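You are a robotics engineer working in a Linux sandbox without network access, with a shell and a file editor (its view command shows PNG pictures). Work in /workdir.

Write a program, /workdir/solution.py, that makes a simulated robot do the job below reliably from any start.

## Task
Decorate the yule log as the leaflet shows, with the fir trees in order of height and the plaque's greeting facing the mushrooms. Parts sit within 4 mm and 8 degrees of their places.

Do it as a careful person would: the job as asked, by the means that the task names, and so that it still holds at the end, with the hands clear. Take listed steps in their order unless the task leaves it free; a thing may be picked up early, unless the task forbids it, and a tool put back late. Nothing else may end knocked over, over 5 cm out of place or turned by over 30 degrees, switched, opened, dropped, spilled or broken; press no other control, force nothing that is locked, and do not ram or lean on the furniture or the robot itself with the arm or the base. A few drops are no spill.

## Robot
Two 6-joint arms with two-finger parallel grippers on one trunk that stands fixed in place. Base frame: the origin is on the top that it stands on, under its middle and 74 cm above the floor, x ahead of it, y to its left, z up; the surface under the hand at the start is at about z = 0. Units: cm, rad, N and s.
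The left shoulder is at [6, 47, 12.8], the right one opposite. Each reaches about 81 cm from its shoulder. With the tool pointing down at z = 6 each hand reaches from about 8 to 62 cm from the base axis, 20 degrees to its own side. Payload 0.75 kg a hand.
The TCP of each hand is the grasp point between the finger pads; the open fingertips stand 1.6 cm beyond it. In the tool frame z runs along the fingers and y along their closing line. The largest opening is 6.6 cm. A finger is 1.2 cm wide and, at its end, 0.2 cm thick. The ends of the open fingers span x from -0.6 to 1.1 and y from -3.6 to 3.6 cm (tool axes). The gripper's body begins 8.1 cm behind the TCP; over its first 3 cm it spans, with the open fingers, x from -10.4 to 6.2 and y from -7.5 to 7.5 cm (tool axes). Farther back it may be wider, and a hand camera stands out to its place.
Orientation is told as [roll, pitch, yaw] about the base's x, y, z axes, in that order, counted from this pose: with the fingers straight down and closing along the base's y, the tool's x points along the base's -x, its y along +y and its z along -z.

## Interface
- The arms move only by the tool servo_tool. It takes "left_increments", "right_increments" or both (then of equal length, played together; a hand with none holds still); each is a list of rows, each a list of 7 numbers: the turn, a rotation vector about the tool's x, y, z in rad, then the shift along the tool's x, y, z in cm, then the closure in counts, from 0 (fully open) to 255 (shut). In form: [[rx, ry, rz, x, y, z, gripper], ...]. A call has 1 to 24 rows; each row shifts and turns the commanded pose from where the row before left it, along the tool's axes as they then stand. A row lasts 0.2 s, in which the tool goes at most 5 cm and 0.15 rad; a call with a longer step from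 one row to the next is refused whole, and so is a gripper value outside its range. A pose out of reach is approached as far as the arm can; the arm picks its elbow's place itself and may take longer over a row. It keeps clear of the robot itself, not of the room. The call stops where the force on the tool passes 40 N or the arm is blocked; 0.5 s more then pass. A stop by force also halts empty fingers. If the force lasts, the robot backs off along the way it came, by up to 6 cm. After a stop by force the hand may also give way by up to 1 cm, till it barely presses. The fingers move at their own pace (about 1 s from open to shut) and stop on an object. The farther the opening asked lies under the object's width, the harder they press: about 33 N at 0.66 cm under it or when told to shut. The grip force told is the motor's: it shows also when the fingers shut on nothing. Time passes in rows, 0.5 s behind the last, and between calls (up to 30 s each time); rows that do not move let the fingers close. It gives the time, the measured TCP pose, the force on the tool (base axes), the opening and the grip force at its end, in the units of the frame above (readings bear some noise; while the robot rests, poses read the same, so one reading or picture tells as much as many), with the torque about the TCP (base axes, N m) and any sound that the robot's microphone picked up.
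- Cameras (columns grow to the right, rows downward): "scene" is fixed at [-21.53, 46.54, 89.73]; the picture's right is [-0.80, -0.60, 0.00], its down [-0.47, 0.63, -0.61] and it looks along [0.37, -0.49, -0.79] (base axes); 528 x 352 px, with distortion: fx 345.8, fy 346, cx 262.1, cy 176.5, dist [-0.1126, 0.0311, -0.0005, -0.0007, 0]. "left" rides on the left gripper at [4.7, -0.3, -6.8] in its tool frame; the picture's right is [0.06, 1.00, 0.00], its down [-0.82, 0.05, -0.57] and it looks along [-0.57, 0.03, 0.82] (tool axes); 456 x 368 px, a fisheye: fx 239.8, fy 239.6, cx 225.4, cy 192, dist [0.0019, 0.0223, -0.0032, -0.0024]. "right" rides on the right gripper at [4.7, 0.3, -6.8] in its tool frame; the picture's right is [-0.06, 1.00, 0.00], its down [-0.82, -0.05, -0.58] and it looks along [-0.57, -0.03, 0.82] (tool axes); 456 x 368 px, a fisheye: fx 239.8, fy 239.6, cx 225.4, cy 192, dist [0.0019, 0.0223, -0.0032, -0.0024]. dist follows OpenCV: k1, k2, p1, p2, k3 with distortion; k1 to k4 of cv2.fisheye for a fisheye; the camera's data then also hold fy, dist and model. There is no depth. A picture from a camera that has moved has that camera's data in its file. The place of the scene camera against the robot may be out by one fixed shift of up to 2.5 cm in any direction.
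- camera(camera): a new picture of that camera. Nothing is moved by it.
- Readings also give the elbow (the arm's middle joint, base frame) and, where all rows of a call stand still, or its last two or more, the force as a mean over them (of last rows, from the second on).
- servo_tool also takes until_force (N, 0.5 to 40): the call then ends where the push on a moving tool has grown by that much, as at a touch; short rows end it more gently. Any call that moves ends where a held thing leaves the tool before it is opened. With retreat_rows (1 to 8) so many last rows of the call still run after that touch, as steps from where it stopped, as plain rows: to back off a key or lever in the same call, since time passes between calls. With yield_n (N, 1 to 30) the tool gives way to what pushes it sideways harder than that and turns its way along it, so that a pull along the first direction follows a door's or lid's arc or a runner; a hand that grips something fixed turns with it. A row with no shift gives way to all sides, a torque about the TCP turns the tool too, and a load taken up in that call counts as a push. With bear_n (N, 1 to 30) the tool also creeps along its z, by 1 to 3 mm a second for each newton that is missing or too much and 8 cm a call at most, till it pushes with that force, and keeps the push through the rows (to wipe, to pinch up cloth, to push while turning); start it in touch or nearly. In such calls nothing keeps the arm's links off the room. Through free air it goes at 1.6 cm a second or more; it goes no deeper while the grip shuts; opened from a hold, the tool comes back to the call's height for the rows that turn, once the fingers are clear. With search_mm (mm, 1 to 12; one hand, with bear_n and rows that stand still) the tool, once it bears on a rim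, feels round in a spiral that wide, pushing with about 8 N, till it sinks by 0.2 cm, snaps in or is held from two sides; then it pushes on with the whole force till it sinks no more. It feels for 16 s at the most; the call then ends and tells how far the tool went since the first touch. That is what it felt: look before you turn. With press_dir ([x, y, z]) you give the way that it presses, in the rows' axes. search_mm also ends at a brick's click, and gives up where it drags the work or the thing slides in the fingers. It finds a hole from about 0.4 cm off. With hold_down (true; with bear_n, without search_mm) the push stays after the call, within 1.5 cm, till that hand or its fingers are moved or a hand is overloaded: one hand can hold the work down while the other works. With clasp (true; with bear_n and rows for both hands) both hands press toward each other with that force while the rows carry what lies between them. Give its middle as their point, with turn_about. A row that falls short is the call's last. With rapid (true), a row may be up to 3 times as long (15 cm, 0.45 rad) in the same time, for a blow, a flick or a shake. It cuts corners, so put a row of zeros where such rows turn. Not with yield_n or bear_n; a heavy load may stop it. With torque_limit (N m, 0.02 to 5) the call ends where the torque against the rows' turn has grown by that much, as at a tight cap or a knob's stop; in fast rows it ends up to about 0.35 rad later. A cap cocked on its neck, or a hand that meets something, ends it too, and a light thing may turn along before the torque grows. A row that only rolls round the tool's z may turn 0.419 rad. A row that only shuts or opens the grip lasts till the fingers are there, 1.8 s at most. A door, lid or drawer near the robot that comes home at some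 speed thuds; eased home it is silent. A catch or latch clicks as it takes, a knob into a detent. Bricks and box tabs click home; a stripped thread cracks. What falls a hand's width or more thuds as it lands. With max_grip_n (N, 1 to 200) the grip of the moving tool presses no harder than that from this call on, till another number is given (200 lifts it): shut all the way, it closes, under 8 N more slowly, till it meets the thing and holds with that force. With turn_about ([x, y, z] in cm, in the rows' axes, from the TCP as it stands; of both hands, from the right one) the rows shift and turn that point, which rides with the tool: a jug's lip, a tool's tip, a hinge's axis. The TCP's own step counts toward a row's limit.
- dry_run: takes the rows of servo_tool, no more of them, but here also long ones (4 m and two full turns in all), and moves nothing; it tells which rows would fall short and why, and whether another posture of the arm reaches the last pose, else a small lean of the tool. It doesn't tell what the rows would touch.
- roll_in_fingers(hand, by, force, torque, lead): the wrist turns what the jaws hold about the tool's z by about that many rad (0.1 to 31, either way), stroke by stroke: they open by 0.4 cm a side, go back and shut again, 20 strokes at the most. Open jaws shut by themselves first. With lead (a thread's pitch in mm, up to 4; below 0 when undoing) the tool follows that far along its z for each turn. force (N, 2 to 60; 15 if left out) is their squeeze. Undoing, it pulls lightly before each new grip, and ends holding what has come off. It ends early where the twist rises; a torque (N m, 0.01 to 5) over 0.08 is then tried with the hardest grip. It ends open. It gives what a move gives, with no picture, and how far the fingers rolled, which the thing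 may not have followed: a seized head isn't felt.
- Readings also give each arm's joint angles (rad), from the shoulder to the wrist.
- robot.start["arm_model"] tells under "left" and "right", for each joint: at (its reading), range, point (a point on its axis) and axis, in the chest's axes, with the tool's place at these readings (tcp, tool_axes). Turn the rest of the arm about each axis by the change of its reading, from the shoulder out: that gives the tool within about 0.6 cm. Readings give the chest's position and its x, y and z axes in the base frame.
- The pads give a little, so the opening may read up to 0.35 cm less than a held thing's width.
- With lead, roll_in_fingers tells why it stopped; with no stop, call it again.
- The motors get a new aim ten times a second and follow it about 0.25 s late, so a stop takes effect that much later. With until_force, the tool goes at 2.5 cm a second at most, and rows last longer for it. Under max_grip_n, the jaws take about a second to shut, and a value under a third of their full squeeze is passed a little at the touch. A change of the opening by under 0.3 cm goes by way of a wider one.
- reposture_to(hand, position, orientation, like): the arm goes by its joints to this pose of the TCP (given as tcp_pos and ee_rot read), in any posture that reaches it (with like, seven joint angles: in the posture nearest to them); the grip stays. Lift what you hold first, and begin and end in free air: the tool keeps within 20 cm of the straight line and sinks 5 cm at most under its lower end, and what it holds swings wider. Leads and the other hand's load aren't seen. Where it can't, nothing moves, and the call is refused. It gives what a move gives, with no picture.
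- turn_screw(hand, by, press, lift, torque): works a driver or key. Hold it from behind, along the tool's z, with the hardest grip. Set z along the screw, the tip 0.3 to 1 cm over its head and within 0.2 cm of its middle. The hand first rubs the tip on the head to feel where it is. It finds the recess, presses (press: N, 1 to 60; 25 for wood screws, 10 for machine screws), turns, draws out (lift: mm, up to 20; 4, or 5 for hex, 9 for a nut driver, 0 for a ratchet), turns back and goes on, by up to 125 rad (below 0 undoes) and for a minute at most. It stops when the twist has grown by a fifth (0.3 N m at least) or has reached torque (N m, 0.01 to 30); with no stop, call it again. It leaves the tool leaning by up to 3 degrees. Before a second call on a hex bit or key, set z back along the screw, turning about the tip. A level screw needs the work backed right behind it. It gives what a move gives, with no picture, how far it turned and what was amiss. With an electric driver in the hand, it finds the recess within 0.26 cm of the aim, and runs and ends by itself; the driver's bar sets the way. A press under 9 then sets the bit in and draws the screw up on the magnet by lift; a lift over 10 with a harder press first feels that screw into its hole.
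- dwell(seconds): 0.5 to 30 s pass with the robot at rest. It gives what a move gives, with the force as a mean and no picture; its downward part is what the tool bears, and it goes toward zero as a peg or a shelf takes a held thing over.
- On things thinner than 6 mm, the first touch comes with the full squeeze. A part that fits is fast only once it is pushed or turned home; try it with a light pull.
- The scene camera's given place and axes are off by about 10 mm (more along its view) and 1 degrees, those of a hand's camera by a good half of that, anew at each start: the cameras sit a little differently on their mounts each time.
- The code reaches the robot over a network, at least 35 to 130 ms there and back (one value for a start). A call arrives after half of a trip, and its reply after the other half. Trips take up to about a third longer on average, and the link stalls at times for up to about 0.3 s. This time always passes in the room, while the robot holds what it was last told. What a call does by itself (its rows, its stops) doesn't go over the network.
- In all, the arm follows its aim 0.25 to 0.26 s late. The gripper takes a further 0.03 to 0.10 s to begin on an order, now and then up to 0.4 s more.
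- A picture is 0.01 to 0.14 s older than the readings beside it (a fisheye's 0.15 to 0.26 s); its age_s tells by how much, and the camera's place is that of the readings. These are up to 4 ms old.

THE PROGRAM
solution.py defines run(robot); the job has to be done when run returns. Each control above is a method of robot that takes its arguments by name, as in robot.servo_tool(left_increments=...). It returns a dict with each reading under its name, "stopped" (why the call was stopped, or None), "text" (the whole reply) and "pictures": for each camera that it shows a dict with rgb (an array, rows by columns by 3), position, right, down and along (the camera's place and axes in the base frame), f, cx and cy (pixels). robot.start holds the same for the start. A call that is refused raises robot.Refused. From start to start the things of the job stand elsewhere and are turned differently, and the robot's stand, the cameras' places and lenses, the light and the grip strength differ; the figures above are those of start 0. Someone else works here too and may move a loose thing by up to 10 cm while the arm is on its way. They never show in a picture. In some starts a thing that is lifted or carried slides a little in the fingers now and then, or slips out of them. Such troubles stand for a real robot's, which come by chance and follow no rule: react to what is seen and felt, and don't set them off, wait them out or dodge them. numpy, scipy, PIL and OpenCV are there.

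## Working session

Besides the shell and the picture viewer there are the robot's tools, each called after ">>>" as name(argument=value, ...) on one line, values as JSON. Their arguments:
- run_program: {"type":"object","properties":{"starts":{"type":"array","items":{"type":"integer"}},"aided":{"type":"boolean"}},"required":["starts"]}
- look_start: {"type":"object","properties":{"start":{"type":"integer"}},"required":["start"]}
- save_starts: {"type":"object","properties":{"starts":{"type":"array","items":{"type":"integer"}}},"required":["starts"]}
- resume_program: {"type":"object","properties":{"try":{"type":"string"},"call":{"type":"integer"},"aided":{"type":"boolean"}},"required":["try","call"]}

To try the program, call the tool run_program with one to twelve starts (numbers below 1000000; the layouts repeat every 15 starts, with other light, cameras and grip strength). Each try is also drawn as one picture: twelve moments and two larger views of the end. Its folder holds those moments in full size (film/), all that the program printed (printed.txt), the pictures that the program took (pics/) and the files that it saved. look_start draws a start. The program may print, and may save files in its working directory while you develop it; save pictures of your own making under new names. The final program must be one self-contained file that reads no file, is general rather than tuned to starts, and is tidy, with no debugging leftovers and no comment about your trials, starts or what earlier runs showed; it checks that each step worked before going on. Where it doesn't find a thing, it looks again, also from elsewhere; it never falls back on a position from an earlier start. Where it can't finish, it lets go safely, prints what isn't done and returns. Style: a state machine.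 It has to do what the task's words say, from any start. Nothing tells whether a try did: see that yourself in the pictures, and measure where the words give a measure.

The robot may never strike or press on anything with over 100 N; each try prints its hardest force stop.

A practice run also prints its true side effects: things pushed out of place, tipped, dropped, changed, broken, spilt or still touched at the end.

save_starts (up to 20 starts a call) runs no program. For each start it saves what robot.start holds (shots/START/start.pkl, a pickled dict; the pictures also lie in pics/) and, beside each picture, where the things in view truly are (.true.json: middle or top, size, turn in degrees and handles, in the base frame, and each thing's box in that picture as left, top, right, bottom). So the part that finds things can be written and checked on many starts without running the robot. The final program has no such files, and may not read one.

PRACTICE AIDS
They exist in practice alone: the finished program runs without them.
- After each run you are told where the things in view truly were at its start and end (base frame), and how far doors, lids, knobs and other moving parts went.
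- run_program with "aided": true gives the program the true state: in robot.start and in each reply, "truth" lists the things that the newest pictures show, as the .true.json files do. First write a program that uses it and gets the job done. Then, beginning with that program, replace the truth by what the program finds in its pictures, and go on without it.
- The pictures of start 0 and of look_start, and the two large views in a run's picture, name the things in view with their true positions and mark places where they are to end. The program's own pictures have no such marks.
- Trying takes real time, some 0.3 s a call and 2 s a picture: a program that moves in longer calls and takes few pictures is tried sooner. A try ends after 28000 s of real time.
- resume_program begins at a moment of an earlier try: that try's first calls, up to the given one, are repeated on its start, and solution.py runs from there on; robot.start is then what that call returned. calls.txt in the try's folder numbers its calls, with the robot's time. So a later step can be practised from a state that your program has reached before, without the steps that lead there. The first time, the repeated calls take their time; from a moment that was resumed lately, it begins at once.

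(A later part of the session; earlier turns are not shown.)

```bash
cd /workdir && cat src/40_planning.py src/45_hands.py
```

```text
# ---------------------------------------------------------------- keeping clear

MAST = Shape("mast", [lathe([(r, 0), (r, top)], sides=12) for r, top in ((5.0, 4.5), (3.7, 13), (2.1, 70))])
ARM_BASE = Shape("arm base", [lathe([(r, 0), (r, top)], sides=16) for r, top in ((11.0, 2), (7.0, 17))])
WALL = Shape("wall", [box((43.8, 50), 70, (0, 70))])
LINK = Shape("link", [lathe([(3.2, -2), (3.2, 32)], sides=8)])
PALM_SKIN, LINK_SKIN = PALM.skin(1.4), LINK.skin(3.0)
FINGER_SKIN = FINGERS[1].skin(0.8)
# The robot refuses to bring a hand, as its joints read, into these zones around its own base and the mast.
BASE_ZONE = Shape("base zone", [lathe([(12.15, 0), (12.15, 9.3)], sides=8)])
MAST_ZONE = Shape("mast zone", [lathe([(r, 0), (r, top)], sides=12) for r, top in ((6.1, 5.5), (4.8, 14), (3.2, 70))])
TRAVEL_ROOM, LEAST_ROOM, AMPLE_ROOM = 1.8, 0.3, 1.4


def link_pose(a, b):
    axis = np.cross(UP, b - a)
    return pose(a, unit(axis) * np.arctan2(np.linalg.norm(axis), (b - a)[2]))


def body_of(chain, q, gap):
    """An arm as things that the other arm keeps clear of."""
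    tool, _, joints = chain.frames(q + chain.errors(q))
    return [*fingers_of(tool, gap), Thing(PALM, tool), Thing(LINK, link_pose(joints[2], joints[4]))]


class Planner:
    """Postures and routes for one arm, with a given opening and load, among obstacles."""

    def __init__(self, chain, obstacles, gap, load=None):
        self.chain, self.obstacles = chain, obstacles
        fingers = FINGER_SKIN + (0, gap / 2, 0)
        cargo = np.zeros((0, 3)) if load is None else apply(load.pose, load.shape.skin(0.8))
        self.hand = np.vstack([fingers, fingers * (1, -1, 1), PALM_SKIN])
        self.points = np.vstack([cargo, self.hand])
        self.zones = [Thing(BASE_ZONE, flat_pose(*chain.points[0, :2], np.pi / 8)), Thing(MAST_ZONE)]
        self.allowance = np.r_[np.interp(self.points[:, 2], (-16, -7, 0, 1.6), (2.0, 1.3, 0.45, 0.25)),
                               np.full(len(LINK_SKIN), 2.5)]

    def room(self, q, allowance):
        """For the robot's own rule, the table and each obstacle: its distance from the arm, in allowances."""
        tool, _, joints = self.chain.frames(q + self.chain.errors(q))
        points = np.vstack([apply(tool, self.points), apply(link_pose(joints[2], joints[4]), LINK_SKIN)])
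        allowance = np.broadcast_to(allowance, len(points))
        read = apply(self.chain.read_pose(q), self.hand)
        apart = min(zone.distance(read).min() for zone in self.zones)
        out = [LEAST_ROOM + (0.02 + 0.7 * apart if apart > 0 else max(0.02 + 0.05 * apart, 0) + min(apart + 0.4, 0)),
               (points[:, 2] / allowance).min()]
        for thing in self.obstacles:
            away = points - apply(thing.pose, thing.shape.centre)
            near = np.einsum("ij,ij->i", away, away) < (thing.shape.extent + 3.5) ** 2
            out.append((thing.distance(points[near]) / allowance[near]).min() if near.any() else AMPLE_ROOM)
        return np.minimum(out, AMPLE_ROOM)

    def stance(self, tool, *more):
        """What it costs to work at a pose and go on from there to more; infinite if it can't be done."""
        q = self.chain.posture(tool)
        if q is None:
            return np.inf
        rooms, strain = [], 0.0
        for T in (tool, *more):
            q = self.chain.solve_true(T, q)
            if q is None or not self.chain.allows(q, 0.12) or q[2] < 0.45:
                return np.inf
            rooms.append(self.room(q, self.allowance))
            if rooms[-1].min() < LEAST_ROOM:
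                return np.inf
            strain = max(strain, 2 * max(0.9 - q[2], 0) ** 2 + max(0.7 - q[4], 0) + 0.02 * q[5] ** 2 + 0.1 * q[3] ** 2)
        least = np.min(rooms, axis=0)
        return strain + (np.square(AMPLE_ROOM - least) / np.minimum(1.5 * least, 1)).sum()

    def waypoints(self, start, end):
        ends = [self.chain.true_pose(q) for q in (start, end)]
        shifts = [rise * UP for rise in (2.5, 5, 8, 12, 17)] + [(x, y, 2.5) for x, y in ((-5, 0), (-3, 5), (-3, -5), (4, 0))]
        found = [self.chain.solve_true(shifted(T, shift), q) for T, q in zip(ends, (start, end)) for shift in shifts]
        side = np.sign(self.chain.points[0, 1])
        for T in (*ends, self.chain.true_pose((start + end) / 2)):
            for place in itertools.product((13, 19), (6 * side, 16 * side, 26 * side), (17, 24)):
                found.append(self.chain.posture(shifted(T, place - T[:3, 3])))
        return [q for q in found if q is not None and self.chain.allows(q)]

    def route(self, start, end, step):
        """Joint readings, about step apart at the hand, of a short way that keeps clear; None if there is none."""
        nodes = np.array([start, end, *self.waypoints(start, end)])
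        places = np.array([self.chain.true_pose(q)[:3, 3] for q in nodes])
        lengths = np.maximum(np.linalg.norm(places[:, None] - places, axis=2), 14 * np.abs(nodes[:, None] - nodes).max(axis=2))
        costs = lengths + 4 + 0.1 * (places[:, 2:] + places[:, 2])
        tight = np.array([self.room(q, TRAVEL_ROOM) for q in (start, end)])

        def between(a, b, spacing):
            return np.linspace(nodes[a], nodes[b], int(lengths[a, b] / spacing) + 2)[1:]

        def is_clear(q):
            off = np.linalg.norm(places[:2] - self.chain.true_pose(q)[:3, 3], axis=1, keepdims=True)
            return np.all(self.room(q, TRAVEL_ROOM) >= np.minimum((tight - 0.15 + 0.06 * off).min(axis=0), 1.0))

        checked = set()
        while True:
            total, before = dijkstra(costs, indices=0, return_predecessors=True)
            if np.isinf(total[1]):
                return None
            legs, node = [], 1
            while node:
                legs.insert(0, (before[node], node))
                node = before[node]
            for a, b in legs:
                if (a, b) not in checked and not all(is_clear(q) for q in between(a, b, 1.5)):
                    costs[a, b] = costs[b, a] = np.inf
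                    break
                checked.add((a, b))
            else:
                return [q for a, b in legs for q in (*between(a, b, step), nodes[b])]


# ---------------------------------------------------------------- grips and seats

CONTACT = np.array([0.32, 0.0, 1.15])
ROUND, TWO_WAYS, ONE_WAY = np.radians(np.arange(0, 360, 15)), (0.0, np.pi), (0.0,)
HOLE_DEPTH, SLOT_DEPTH, SOCKET_DEPTH = 2.38, 1.2, 0.72
LEAD = 0.95


def grip(point, tilt, heading=0):
    """The tool's pose in a part's frame, with the pads closing on that point."""
    return tool_pose(point, heading, tilt) @ pose(-CONTACT)


def grips(point, tilts, heading=0, cost=0.0, best=25):
    """Grips with their costs; best is the tilt at which the camera has the best view of the held part."""
    return [(cost + ((tilt - best) / 35) ** 2, grip(point, tilt, heading)) for tilt in tilts]


def round_grips(above, tilts, best=25):
    """Grips on a round part that keep the fingertips above that height."""
    return [option for tilt, angle in zip(tilts, np.radians(tilts))
            for option in grips((0, 0, above + 0.47 * np.cos(angle) + 0.5 * abs(np.sin(angle))), [tilt], best=best)]


class Kind:
    """How a shape is handled: its grips, the turns that change nothing, its width between the pads,
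    how deep it goes into its seat and, if it is flat, half its length."""

    def __init__(self, grips, turns, width, depth, half=0.0):
        self.grips, self.width, self.depth, self.half = grips, width, depth, half
        self.turns = [flat_pose(0, 0, turn) for turn in turns]
        self.open_gap, self.loose_gap = min(width + 2.2, FULL_GAP), width + 1.0

    def entering(self, grip, inward=0.3, lean=1.0):
        """How the part stands against its seat as it enters: a flat one leads with the corner that the camera sees."""
        if not self.half:
            return np.eye(4)
        near = np.sign(apply(grip, (4.5, 0, -7))[0])
        corner = np.array([near * self.half, 0, 0])
        return pose(corner - (near * inward, 0, 0), (0, near * lean * LEAD / self.half / 2, 0)) @ pose(-corner)


TILTS = (-15, -5, 5, 15, 25, 35)
KINDS = {PLATE: Kind(grips((-2.9, 0, 7.15), range(5, 56, 10)) + grips((2.9, 0, 7.15), (-25, -15), cost=1.0),
                     TWO_WAYS, 0.6, 1.24, 4.0),
         PLAQUE: Kind(grips((-0.6, 0, 2.6), TILTS) + grips((0.6, 0, 2.6), TILTS, 180), ONE_WAY, 0.5, SLOT_DEPTH, 3.05),
         STEM: Kind(round_grips(0.8, (-25, *TILTS)), ROUND, 2.08, RING_TOP - BOARD_TOP),
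         CAP: Kind(round_grips(0.15, (-25, *TILTS)), ROUND, 3.4, SOCKET_DEPTH),
         **{tree: Kind(round_grips(2.62, (5, 15, 25, 33, 40), best=45), ROUND, 2 * tree.radius, HOLE_DEPTH)
            for tree in TREES}}


class Seat:
    """The place of one part, in the frame of its anchor, and the side from which the part comes down to it."""

    def __init__(self, name, shape, anchor, local, aside=(0, 0, 0)):
        self.name, self.shape, self.anchor, self.local = name, shape, anchor, local
        self.aside, self.part = np.array(aside, float), None

    @property
    def pose(self):
        return self.anchor.pose @ self.local


def leaflet_steps(log):
    """The seats, grouped by the leaflet's steps and in their order."""
    sides = ("left", "middle", "right")
    return [[Seat(f"{name} end plate", PLATE, log, flat_pose(LOG_X, side * GROOVE_Y, 0, BOARD_TOP), (0, 0.9 * side, 0))
             for name, side in (("left", 1), ("right", -1))],
            *([Seat(f"{name} fir tree", tree, log, flat_pose(LOG_X, y, 0, LOG_TOP - HOLE_DEPTH))]
              for name, tree, y in zip(("tall", "medium", "small"), TREES, HOLES_Y)),
            [Seat("plaque", PLAQUE, log, flat_pose(LOG_X, SLOT_Y, -np.pi / 2, LOG_TOP - SLOT_DEPTH))],
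            [Seat(f"{name} stem", STEM, log, flat_pose(*at, 0, BOARD_TOP)) for name, at in zip(sides, RINGS)],
            [Seat(f"{name} cap", CAP, log, flat_pose(*at, 0, BOARD_TOP + STEM.height - SOCKET_DEPTH))
             for name, at in zip(sides, RINGS)]]


# ---------------------------------------------------------------- hands

JUST_GRIPPED = variances((0.15, 0.06, 0.15, 0.01, 0.012, 0.01))
HELD_FAST = variances((0.02, 0.03, 0.02, 0.005, 0.002, 0.005))
MAY_HAVE_SLID, SLIDE = variances((0.1, 0.02, 0.1, 0.005, 0.02, 0.005)), 0.45


def camera_pose(data):
    axes = np.transpose([data["right"], data["down"], data["along"]])
    return pose(data["position"], Rotation.from_matrix(axes).as_rotvec())


class Hand(Arm):
    """An arm with its camera and the part that it holds."""

    def __init__(self, robot, name):
        super().__init__(robot, name)
        self.eye = Eye(name, self.chain)
        self.side = np.sign(self.chain.points[0, 1])
        self.load, self.doubt = None, JUST_GRIPPED
        self.tool_from_camera = inverse(camera_pose(robot.start["pictures"][name])) @ self.chain.read_pose(self.q)

    def look(self):
        data = self.robot.camera(camera=self.name)["pictures"][self.name]
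        q = self.chain.solve(camera_pose(data) @ self.tool_from_camera, self.q)
        self.q = self.q if q is None else q
        return Picture(data, self.eye, self.q, self.gap)

    def viewpoint(self, x, y, z, heading, tilt):
        """A pose given for the left hand, mirrored for the right one."""
        return tool_pose((x, y * self.side, z), heading * self.side, tilt)

    def sweep(self, view):
        """Goes straight to a viewpoint high above everything, and looks."""
        goal = self.viewpoint(*view)
        if self.pose[0, 3] > 24:
            self.go(shifted(self.pose, (-7, 0, np.clip(27 - self.pose[2, 3], 0, 4))))
        path = self.line(goal, self.chain.posture(goal))
        if path:
            self.follow(path)
        return self.look()

    def way_out(self):
        """A small step away from its own base or the mast, if the hand has come that near to one."""
        planner = Planner(self.chain, [], self.gap)
        points = apply(self.chain.read_pose(self.q), planner.hand)
        zone = min(planner.zones, key=lambda zone: zone.distance(points).min())
        nearest = points[zone.distance(points).argmin()]
        return unit((nearest - zone.pose[:3, 3]) * (1, 1, 0)) * (zone.distance(nearest) < 0.3)

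    def carried(self):
        return Thing(self.load.shape, self.pose @ self.load.pose)

    def putting(self, target, height=0.0):
        """The tool's pose that has the held part that high over the target."""
        return shifted(target, height * UP) @ inverse(self.load.pose)

    def poise(self, target, height):
        """Brings the held part exactly over the target, coming down to that height as it does."""
        for _ in range(6):
            miss = self.carried().pose[:3, 3] - target[:3, 3]
            if np.hypot(*miss[:2]) < 0.05 and miss[2] < height + 0.13:
                return
            self.go(self.putting(target, max(height, miss[2] - 0.25)))

    def lower(self, target, end):
        """Lowers the held part in small steps to that height over the target, and tells how far above it it stays."""
        start = self.carried().pose[2, 3] - target[2, 3]
        for height in np.linspace(start, end, int((start - end) / 0.4) + 2)[1:]:
            self.go(self.putting(target, height), step=0.25, free=False)
            reached = self.carried().pose[2, 3] - target[2, 3]
            if reached > height + 0.45:
                break
        return reached - end

    def see_load(self, picture, others):
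        """Finds anew how the held part lies between the fingers; it may have slid down."""
        if not self.holds():
            raise Trouble(f"the {self.load.shape.kind} has left the fingers")
        self.doubt = self.doubt + HELD_FAST
        down = SLIDE * np.r_[picture.tool[2, :3] * (1, 0, 1), 0, 0, 0]
        fit = fit_either(picture, self.carried(), others, picture.tool @ pose(CONTACT),
                         self.doubt, self.doubt + MAY_HAVE_SLID + np.outer(down, down))
        if fit.holds(10, 0.45):
            self.load.pose, self.doubt = inverse(picture.tool) @ fit.pose, fit.doubt

    def holds(self):
        return self.gap > 0.45 * KINDS[self.load.shape].width

    def grasp(self, part, others):
        held = inverse(self.pose) @ part.pose
        self.set_gap(0)
        if abs(self.gap - KINDS[part.shape].width + 0.13) > 0.3:
            raise Trouble(f"the {part.shape.kind} is not between the fingers")
        self.load = Thing(part.shape, shifted(held, (0, -apply(held, (0, 0, part.shape.height / 2))[1], 0)))
        self.doubt = JUST_GRIPPED
        self.see_load(self.look(), others)

    def let_go(self, gap):
        """Stops pressing, then opens the fingers."""
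        self.follow([self.q], free=False)
        self.load = None
        self.set_gap(gap)
```

```bash
cd /workdir && cat src/50_bench.py src/60_job.py
```

```text
# ---------------------------------------------------------------- the bench

REST = (18, 34, 26, -60, -5)
HOVER, LOOK_HEIGHT = 1.6, 4.5
DRAWN_BACK = pose((0, 0, -LOOK_HEIGHT))
HOLDERS = {RACK: ([PLATE, PLATE, PLAQUE], RACK_PITCH, RACK_FLOOR), BLOCK: (TREES, BLOCK_PITCH, 0.6)}


class Move:
    """One grip on a part: the hand, the grip in the part's frame, and the part's poses before and after."""

    def __init__(self, cost, hand, grip, source, target):
        self.cost, self.hand, self.grip, self.source, self.target = cost, hand, grip, source, target


class Bench:
    """What is known to stand where, and how the hands get about among it."""

    def __init__(self, robot):
        self.hands = [Hand(robot, "left"), Hand(robot, "right")]
        self.fixtures = [Thing(MAST), Thing(WALL),
                         *(Thing(ARM_BASE, flat_pose(*hand.chain.points[0, :2])) for hand in self.hands)]
        self.log, self.leaflet = Thing(LOG), None
        self.steps = leaflet_steps(self.log)
        self.seats = [seat for step in self.steps for seat in step]
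        self.holders, self.loose = [], []
        self.shunned = []

    def things(self, *without):
        placed = [seat.part for seat in self.seats if seat.part]
        return [thing for thing in (*self.fixtures, self.log, self.leaflet, *self.holders, *self.loose, *placed)
                if thing is not None and thing not in without]

    def other(self, hand):
        return self.hands[hand is self.hands[0]]

    def lacking(self, shape):
        """How many parts of a shape are still needed and not known to be anywhere."""
        return (sum(seat.shape is shape and not seat.part for seat in self.seats)
                - sum(part.shape is shape for part in self.loose))

    # ------------------------------------------------------------ keeping track

    def see_seat(self, picture, seat, others=()):
        """A seat's pose as this picture shows it, or None; that is what counts for the hand that took the picture."""
        anchor = seat.anchor
        others, near = [*self.things(anchor), *others], anchor.pose
        for reach in (0, 1.5, 11):
            if reach:
                near = slid([picture], anchor, reach, 0.25 + reach / 25, np.radians(np.arange(-3, 4) * (1 + reach / 2)), others)[0]
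            fit = Fit(picture, Thing(anchor.shape, near), (0.4, 0.4, 0.25, 0.006, 0.006, 0.02), (10, 6, 4, 3, 2, 2),
                      others, pivot=near @ pose(seat.local[:3, 3]))
            if fit.holds(30, 0.55):
                anchor.pose = upright(fit.pose)
                for filled in (other for other in self.seats if other.part):
                    filled.part.pose = filled.pose
                return fit.pose @ seat.local
        return None

    def take_stock(self, pictures, shapes):
        """Brings the holders, and the parts of these shapes that stand in them or on the table, up to date."""
        for shape, (contents, pitch, floor) in HOLDERS.items():
            if set(contents) & set(shapes):
                old = [holder for holder in self.holders if holder.shape is shape]
                held = [part for part in self.loose if part.shape in contents and any(
                    holder.distance(part.pose[:3, 3]) < 0.5 for holder in old)]
                holder = find_holder(pictures, shape, self.things(*old, *held))
                if holder:
                    self.loose = [part for part in self.loose if part not in held]
                    self.holders = [holder, *(other for other in self.holders if other not in old)]
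                    wanted = [kind for kind in set(contents) for _ in range(self.lacking(kind))]
                    self.loose += find_in_holder(pictures, holder, wanted, pitch, floor, self.things(holder))
        for shape in {STEM, CAP} & set(shapes):
            old = [part for part in self.loose if part.shape is shape]
            found = find_standing(pictures, shape, self.things(*old))
            self.loose = found + [part for part in self.loose if part not in old or (
                all(np.linalg.norm(part.middle - new.middle) > 2 * shape.radius for new in found)
                and sum(picture.sees(part.middle[None], self.things(part))[0] for picture in pictures) < 2)]

    # ------------------------------------------------------------ moving about

    def travel(self, hand, goal):
        other = self.other(hand)
        obstacles = self.things() + body_of(other.chain, other.q, other.gap) + ([other.carried()] if other.load else [])
        end = hand.chain.posture(goal)
        path = None if end is None else Planner(hand.chain, obstacles, hand.gap, hand.load).route(
            hand.q, end, 2.5 if hand.load else 3.5)
        if path is None:
            raise Trouble(f"the {hand.name} arm finds no clear way")
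        hand.follow(path)

    def rest(self, hand):
        if np.linalg.norm(hand.pose[:3, 3] - hand.viewpoint(*REST)[:3, 3]) > 3:
            self.travel(hand, hand.viewpoint(*REST))

    def look_at(self, point, headings, tilt, distance):
        """Pictures of a point, one along about each heading (degrees) for which an empty hand finds a place."""
        pictures = []
        for heading in headings:
            options = []
            for hand in (hand for hand in self.hands if not hand.load):
                planner = Planner(hand.chain, self.things(), FULL_GAP)
                for turn, lean, back in itertools.product((0, -25, 25), (0, -15, -30), (0, 4)):
                    view = grip(point, tilt + lean, heading + turn) @ pose((0, 0, -distance - back))
                    cost = planner.stance(view, shifted(view, -UP), shifted(view, 2 * UP))
                    options.append((cost + abs(turn) / 60 - lean / 30 + back / 10 - hand.side * point[1] / 8, hand, view))
            for cost, hand, view in sorted(options, key=lambda option: option[0])[:3]:
                if cost < np.inf:
                    with contextlib.suppress(Trouble):
                        self.rest(self.other(hand))
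                        self.travel(hand, view)
                        hand.set_gap(FULL_GAP)
                        pictures.append(hand.look())
                        break
        return pictures

    # ------------------------------------------------------------ planning

    def stances(self, shape, at, obstacles, seat=None):
        """For each hand and grip: the least cost of picking a part up at a pose, or of putting it into the seat
        there, and the turned pose that gives that cost."""
        kind = KINDS[shape]
        planners = {hand: Planner(hand.chain, obstacles, kind.loose_gap if seat else kind.open_gap) for hand in self.hands}

        def cost(hand, turned, grip):
            more = [shifted(turned @ grip, LOOK_HEIGHT * UP)]
            if seat and kind.half:
                entering = turned @ kind.entering(grip) @ grip
                more += [shifted(entering, (kind.depth - 0.6) * UP), shifted(entering, seat.aside + (kind.depth + HOVER) * UP)]
            tried = sum(who is hand and np.abs(inverse(tool) @ turned @ grip - np.eye(4)).max(axis=0) @ (1, 1, 1, 0.1) < 0.8
                        for who, tool in self.shunned)
            return planners[hand].stance(turned @ grip, *more) + 3 * tried

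        return {hand: [min(((cost(hand, at @ turn, grip), at @ turn) for turn in kind.turns), key=lambda pair: pair[0])
                       for _, grip in kind.grips] for hand in self.hands}

    def meeting(self, shape, giver, taker, given, taken, obstacles):
        """The cheapest pose in the air at which one hand can take the part from the other."""
        gap, best = KINDS[shape].open_gap, (np.inf, None)
        giving = Planner(giver.chain, obstacles, gap)
        for x, y, yaw in itertools.product((15, 19), (-5, 5), np.radians(np.arange(0, 360, 30))):
            at = flat_pose(x, y, yaw, 11.0)
            cost = giving.stance(at @ given, at @ given @ DRAWN_BACK)
            if cost < best[0]:
                body = body_of(giver.chain, giver.chain.posture(at @ given), gap)
                cost += Planner(taker.chain, obstacles + body, gap).stance(at @ taken, at @ taken @ DRAWN_BACK)
                best = min(best, (cost, at), key=lambda pair: pair[0])
        return best

    def handover(self, shape, picks, places, obstacles):
        kind, options = KINDS[shape], []
        skin = np.vstack([PALM_SKIN, *(apply(finger.pose, finger.shape.skin(0.8)) for finger in fingers_of(np.eye(4), 1.5))])
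        for giver in self.hands:
            taker = self.other(giver)
            for (i, (_, given)), (j, (cost, taken)), turn in itertools.product(enumerate(kind.grips), enumerate(kind.grips), kind.turns):
                cost += picks[giver][i][0] + places[taker][j][0] + 0.2 * kind.grips[i][0]
                if cost < np.inf:
                    points = apply(turn @ taken, skin)
                    apart = min(thing.distance(points).min() for thing in (Thing(PALM, given), *fingers_of(given, 1.5)))
                    if apart > 1.0:
                        options.append((cost + max(2.5 - apart, 0), giver, taker, i, j, turn))
        for cost, giver, taker, i, j, turn in sorted(options, key=lambda option: option[0])[:8]:
            given, taken = kind.grips[i][1], turn @ kind.grips[j][1]
            extra, at = self.meeting(shape, giver, taker, given, taken, obstacles)
            if at is not None:
                return [Move(cost, giver, given, picks[giver][i][1], at),
                        Move(extra + 5, taker, taken, at, places[taker][j][1] @ inverse(turn))]
        return None

    def single(self, shape, picks, places):
        """The cheapest way to bring a part from one pose to another in one grip."""
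        return min((Move(cost + pick[0] + place[0], hand, grip, pick[1], place[1]) for hand in self.hands
                    for (cost, grip), pick, place in zip(KINDS[shape].grips, picks[hand], places[hand])),
                   key=lambda move: move.cost)

    def parking(self, part, picks, places):
        """A free place in the part's holder from which it can be gripped better, and the move that brings it there."""
        shape, obstacles, best = part.shape, self.things(part), (np.inf, None, None)
        for holder in self.holders:
            contents, pitch, floor = HOLDERS[holder.shape]
            for k, turn in itertools.product((-1, 0, 1), TWO_WAYS if shape in contents else ()):
                spot = Seat(shape.kind, shape, holder, flat_pose(0, k * pitch, turn, floor))
                if all(other.distance(spot.pose[:3, 3]) > 1.5 for other in self.loose if other is not part):
                    there = self.single(shape, picks, self.stances(shape, spot.pose, obstacles, spot))
                    onward = self.single(shape, self.stances(shape, spot.pose, obstacles), places)
                    best = min(best, (there.cost + onward.cost, spot, [there]), key=lambda option: option[0])
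        return best[1:]

    def plan(self, parts, seats):
        """The seat to fill next, the part for it, and the moves that bring it there."""
        shape = seats[0].shape
        picks = {part: self.stances(shape, part.pose, self.things(part)) for part in parts}
        places = {seat: self.stances(shape, seat.pose, self.things(*parts), seat) for seat in seats}
        ways = {}
        for part, seat in itertools.product(parts, seats):
            move = self.single(shape, picks[part], places[seat])
            ways[part, seat] = [move] if move.cost < np.inf else self.handover(shape, picks[part], places[seat], self.things(part))

        def cost_of(pair):
            return sum(move.cost for move in ways[pair]) if ways[pair] else 100

        count = min(len(parts), len(seats))
        pairs = min((list(zip(some, chosen)) for some in itertools.permutations(parts, count)
                     for chosen in itertools.combinations(seats, count)), key=lambda pairs: sum(map(cost_of, pairs)))
        part, seat = max(pairs, key=lambda pair: cost_of(pair) if ways[pair] else -1)
        if not ways[part, seat]:
            spot, moves = self.parking(part, picks[part], places[seat])
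            return spot or seat, part, moves
        return seat, part, ways[part, seat]


# ---------------------------------------------------------------- the job

WIDE_VIEWS = [(18, 36, 28, -70, -10), (14, 22, 28, -90, -10), (17, 14, 25, 0, 5), (12, 28, 24, 0, -5)]
LOG_VIEWS = [(18, 8, 24, -90, -5), (19, -2, 24, -170, -5), (15, 4, 22, -10, 0), (18, 4, 19, -70, 22)]
SURVEY_SHIFTS = [(0, 0, 0, 0, 0), (2, 2, 1, 20, 0), (-1, 4, 2, 10, 5)]
SEARCH_PLACES = [(x, y, 2.0) for x in (6, 20, 33) for y in (-36, -20, 0, 20, 36)]
NUDGES = [(0, 0, 0), (0, 0, 0), (0.1, 0, 0), (-0.1, 0, 0), (0, 0.08, 0), (0, -0.08, 0), (0.2, 0, 0), (-0.2, 0, 0)]
MOST_TROUBLES, MOST_INSPECTIONS = 7, 3


class Job(Bench):
    """The state machine. Each state is a method that returns the next one; trouble leads to recover."""

    def __init__(self, robot):
        super().__init__(robot)
        self.pictures, self.sightings = [], []
        self.surveys, self.inspections, self.troubles = 0, 0, 0
        self.seat, self.part, self.moves, self.origin = None, None, [], None
        self.nudges, self.last_seen = [], np.array(SEARCH_PLACES[0])
        self.read_plaque = None

    def survey(self):
        """Looks over the bench from high up, calibrates cameras and arms on the log, and finds all things."""
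        wide, close = (np.add(views, SURVEY_SHIFTS[self.surveys]) for views in (WIDE_VIEWS, LOG_VIEWS))
        self.surveys += 1
        for hand in self.hands:
            hand.sweep(wide[0])
        for hand in self.hands:
            pictures = [hand.sweep(view) for view in (*wide[:2], *close, *wide[2:])]
            self.pictures += pictures
            if not any(picture.eye is hand.eye for picture, _ in self.sightings):
                hand.eye.calibrate(pictures)
            self.sightings += sight_log(pictures[2:-2])
        if all(sum(picture.eye is hand.eye for picture, _ in self.sightings) >= 3 for hand in self.hands):
            self.log.pose = calibrate(self.sightings)
            for picture in self.pictures:
                picture.refresh()
            self.leaflet = find_leaflet(self.pictures, self.log)
            self.take_stock(self.pictures, KINDS)
        if self.surveys < len(SURVEY_SHIFTS) and (not self.leaflet or any(self.lacking(shape) > 0 for shape in KINDS)):
            return self.survey
        return self.choose if self.leaflet else self.finish

    def choose(self):
        """Picks the next seat of the leaflet's current step, a part for it and the grips."""
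        seats = next((seats for step in self.steps if (seats := [seat for seat in step if not seat.part])), None)
        if seats is None:
            return self.inspect
        if self.troubles > MOST_TROUBLES:
            return self.finish
        self.seat, self.part, self.moves = seats[0], None, []
        if self.lacking(self.seat.shape) > 0:
            return self.search
        parts = [part for part in self.loose if part.shape is self.seat.shape]
        if self.seat.shape is PLAQUE and self.read_plaque is not parts[0]:
            return self.read
        self.seat, self.part, self.moves = self.plan(parts, seats)
        if not self.moves:
            self.loose.remove(self.part)
            self.last_seen = self.part.middle
            raise Trouble(f"no grip brings the {self.seat.name} to its place")
        return self.fetch

    def search(self):
        """Looks for a missing part: first where it was last seen, then ever farther from there."""
        shape = self.seat.shape
        places = sorted(SEARCH_PLACES, key=lambda place: np.linalg.norm(place - self.last_seen))
        for place in (self.last_seen, *places):
            pictures = self.look_at(np.r_[place[:2], 2.0], np.add((0, 120, 240), 40 * self.troubles), 10, 16)
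            if pictures:
                self.take_stock(pictures, [shape])
            if self.lacking(shape) <= 0:
                return self.choose
        self.troubles += 3
        raise Trouble(f"a {shape.kind} is nowhere to be seen")

    def read(self):
        """Finds out which face of the plaque bears the greeting."""
        plaque = next(part for part in self.loose if part.shape is PLAQUE)
        headings = np.degrees(yaw_of(plaque.pose)) + np.array([90, -90]) + 25 * (self.troubles % 3 - 1) * bool(self.troubles)
        side = greeting_side(self.look_at(plaque.middle, headings, 35, 8), plaque, self.things(plaque))
        if side is None:
            self.loose.remove(plaque)
            self.last_seen = plaque.middle
            raise Trouble("the plaque's greeting cannot be made out")
        plaque.pose = plaque.pose @ flat_pose(0, 0, np.pi * (side > 0))
        self.read_plaque = plaque
        return self.choose

    def fetch(self):
        """Comes over the part, corrects by two pictures, grips it and lifts it clear."""
        move, part = self.moves[0], self.part
        hand, kind = move.hand, KINDS[part.shape]
        part.pose, self.last_seen = move.source, part.middle
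        self.rest(self.other(hand))
        self.travel(hand, shifted(part.pose @ move.grip, LOOK_HEIGHT * UP))
        hand.set_gap(kind.open_gap)
        self.loose.remove(part)
        for reach, height in ((1.25, 1.5), (0.0, 0.0)):
            fit = refit(hand.look(), part, self.things(), reach, (0.4, 0.4, 0.2, 0.004, 0.004, 0.02))
            if not fit.holds(10, 0.55):
                raise Trouble(f"the {part.shape.kind} is not where it was")
            part.pose = upright(fit.pose, fit.pose[2, 3])
            hand.settle(shifted(part.pose @ move.grip, height * UP))
        hand.grasp(part, self.things())
        self.origin = hand, part.pose
        hand.go(shifted(hand.pose, (kind.depth + 1.2) * UP), step=0.7)
        return self.hand_over if len(self.moves) > 1 else self.carry

    def hand_over(self):
        """Passes the part to the other hand, in the air."""
        giver, taker = (move.hand for move in self.moves)
        kind, taken = KINDS[self.part.shape], self.moves[1].grip
        self.travel(giver, giver.putting(self.moves[0].target))
        giver.see_load(giver.look(), self.things())
        part = giver.carried()
        others = self.things() + body_of(giver.chain, giver.q, giver.gap)
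        taker.set_gap(kind.open_gap)
        self.travel(taker, part.pose @ taken @ DRAWN_BACK)
        for back in (1.5, 0.0):
            fit = Fit(taker.look(), part, (0.6, 0.4, 0.3, 0.015, 0.01, 0.015), (14, 10, 6, 4, 3, 2), others,
                      plain=True)
            if not fit.holds(10, 0.5):
                raise Trouble("the part is not seen in the other hand")
            part.pose = fit.pose
            taker.settle(part.pose @ taken @ pose((0, 0, -back)))
        taker.grasp(part, others)
        giver.let_go(kind.open_gap)
        giver.go(giver.pose @ DRAWN_BACK, step=1.5)
        self.moves.pop(0)
        self.rest(giver)
        return self.carry

    def carry(self):
        """Brings the part to just above its seat."""
        move, seat = self.moves[0], self.seat
        hand, kind = move.hand, KINDS[seat.shape]
        seat.local = seat.local @ flat_pose(0, 0, yaw_of(move.target) - yaw_of(seat.pose))
        entering = kind.entering(move.grip)
        for _ in range(3):
            aim = seat.pose
            self.travel(hand, hand.putting(shifted(aim, seat.aside) @ entering, kind.depth + HOVER))
            self.aim_at_seat(hand)
            if np.linalg.norm(move.target[:2, 3] - aim[:2, 3]) < 1.5:
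                break
        hand.go(hand.putting(move.target @ entering, kind.depth + 1.0), step=0.6)
        self.nudges = list(NUDGES)
        return self.insert

    def aim_at_seat(self, hand):
        picture = hand.look()
        hand.see_load(picture, self.things())
        target = self.see_seat(picture, self.seat, [hand.carried()])
        if target is None:
            raise Trouble(f"the {self.seat.anchor.shape.kind} is not where it was")
        self.moves[0].target = target

    def insert(self):
        """Lowers the part into its seat; where it is held up, lifts it, looks and tries again."""
        move, seat = self.moves[0], self.seat
        hand, kind = move.hand, KINDS[seat.shape]
        entering = kind.entering(move.grip)
        hand.go(hand.putting(move.target @ entering, kind.depth + 0.6), step=0.4)
        self.aim_at_seat(hand)
        target = shifted(move.target, hand.pose[:3, :3] @ self.nudges.pop(0) * (1, 1, 0) - 0.05 * seat.aside)
        hand.poise(target @ entering, kind.depth + 0.25)
        sunk = kind.depth - 0.6
        if not kind.half or hand.lower(target @ entering, sunk) < 0.33:
            if kind.half:
                for inward, lean in ((-0.1, 1.0), (-0.17, 0.4), (-0.2, 0.0)):
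                    hand.go(hand.putting(target @ kind.entering(move.grip, inward, lean), sunk), step=0.2, free=False)
                target = target @ kind.entering(move.grip, -0.05, 0.0)
            if hand.lower(target, -0.3) < 0.58:
                return self.release
        if not self.nudges:
            raise Trouble(f"the {seat.name} does not go in")
        return self.insert

    def release(self):
        """Lets go of the part and rises clear of it."""
        hand, seat = self.moves[0].hand, self.seat
        hand.let_go(KINDS[seat.shape].loose_gap)
        self.part.pose, seat.part = seat.pose, self.part
        if seat not in self.seats:
            self.loose.append(self.part)
            self.troubles += 1
        hand.go(shifted(hand.pose, LOOK_HEIGHT * UP), step=1.0)
        return self.verify if seat in self.seats else self.choose

    def verify(self):
        """Sees that the part sits in its place; in doubt it looks from elsewhere."""
        if not self.sits(self.seat, [self.moves[0].hand.look()]):
            self.recheck(self.seat)
        self.troubles, self.shunned = 0, []
        return self.choose

    def sits(self, seat, pictures):
        """Whether the pictures, each counted by how much of a placed part it should show, have it in its place."""
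        vote, middle = 0, (0, 0, seat.shape.height / 2)
        for picture in pictures:
            if (place := self.see_seat(picture, seat)) is not None:
                part, others = Thing(seat.shape, place), self.things(seat.part)
                fit = fit_either(picture, part, others, part.pose, IN_PLACE, OUT_OF_PLACE)
                off = inverse(part.pose) @ fit.pose
                good = (fit.cover() > 0.8 and Fit(picture, Thing(seat.shape, fit.pose), IN_PLACE, (2,), others).holds(6, 0.4)
                        and np.linalg.norm(apply(off, middle) - middle) < 0.36 and lean_of(off) < np.radians(6))
                vote += fit.expected if good else -fit.expected
        return vote >= 10

    def recheck(self, seat):
        if not self.sits(seat, self.look_at(seat.part.middle, (0, 70, -70), 25, 9)):
            self.last_seen, seat.part = seat.part.middle, None
            raise Trouble(f"the {seat.name} does not sit in its place")

    def inspect(self):
        """Looks the finished log over."""
        self.inspections += 1
        if self.inspections > MOST_INSPECTIONS:
            return self.finish
        pictures = [picture for y in (7, -7) for picture in
                    self.look_at(apply(self.log.pose, (-1, y, 5)), [np.degrees(yaw_of(self.log.pose)) - 6 * y], 20, 15)]
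        covered = [seat for seat in self.seats if seat.shape is STEM]
        for seat in self.seats:
            if seat not in covered and not self.sits(seat, pictures):
                self.recheck(seat)
        return self.finish

    def recover(self):
        """After trouble: frees the hands and draws them back, so that the step can begin anew."""
        self.troubles += 1
        if self.troubles > MOST_TROUBLES:
            return self.finish
        if self.moves:
            move = self.moves[0]
            self.shunned.append((move.hand, (move.target if move.hand.load else move.source) @ move.grip))
            self.moves = []
        self.free_hands()
        return self.choose if self.leaflet else self.survey

    def free_hands(self):
        for hand in self.hands:
            if hand.load and not hand.holds():
                self.last_seen, hand.load = hand.carried().middle, None
        for hand in sorted(self.hands, key=lambda hand: bool(hand.load)):
            if hand.load:
                self.set_down(hand)
            hand.let_go(min(hand.gap + 1.0, FULL_GAP))
            if self.other(hand).load and self.other(hand).carried().distance(hand.pose[:3, 3]) < LOOK_HEIGHT:
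                hand.go(hand.pose @ DRAWN_BACK, step=1.5)
            elif hand.pose[2, 3] < 14:
                hand.go(shifted(hand.pose, LOOK_HEIGHT * UP + hand.way_out()), step=1.0)
            self.rest(hand)

    def set_down(self, hand):
        """Puts the held part back where it was taken from, or else on a free spot of the table."""
        part = hand.carried()
        depth = KINDS[part.shape].depth
        planner = Planner(hand.chain, self.things(), hand.gap + 1)
        spots = [flat_pose(x, y, yaw_of(part.pose)) for x in range(2, 34, 4) for y in range(-40, 41, 4)]
        spots = sorted((T for T in spots if free_of(T[:3, 3], self.things(), part.shape.radius + 2)),
                       key=lambda T: np.linalg.norm(T[:3, 3] - part.middle))
        for spot in ([self.origin[1]] if self.origin[0] is hand else []) + spots:
            if planner.stance(hand.putting(spot), hand.putting(spot, LOOK_HEIGHT)) < np.inf:
                if part.middle[2] < 14:
                    hand.go(shifted(hand.pose, (depth + 1) * UP), step=0.7)
                self.travel(hand, hand.putting(spot, depth + HOVER))
                hand.poise(spot, depth + 0.3)
                hand.lower(spot, -0.2)
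                self.loose.append(Thing(part.shape, spot))
                return

    def finish(self):
        """Leaves the hands empty and clear, and says what is not done."""
        for _ in range(2):
            with contextlib.suppress(Trouble):
                self.free_hands()
                break
        undone = [seat.name for seat in self.seats if not seat.part]
        print("Not done: " + ", ".join(undone) if undone else "The yule log is decorated.")
        return None


def run(robot):
    job = Job(robot)
    state = job.survey
    while state:
        try:
            state = state()
        except (Trouble, robot.Refused) as trouble:
            print(f"{state.__name__}: {trouble}")
            state = None if state == job.finish else job.recover
```

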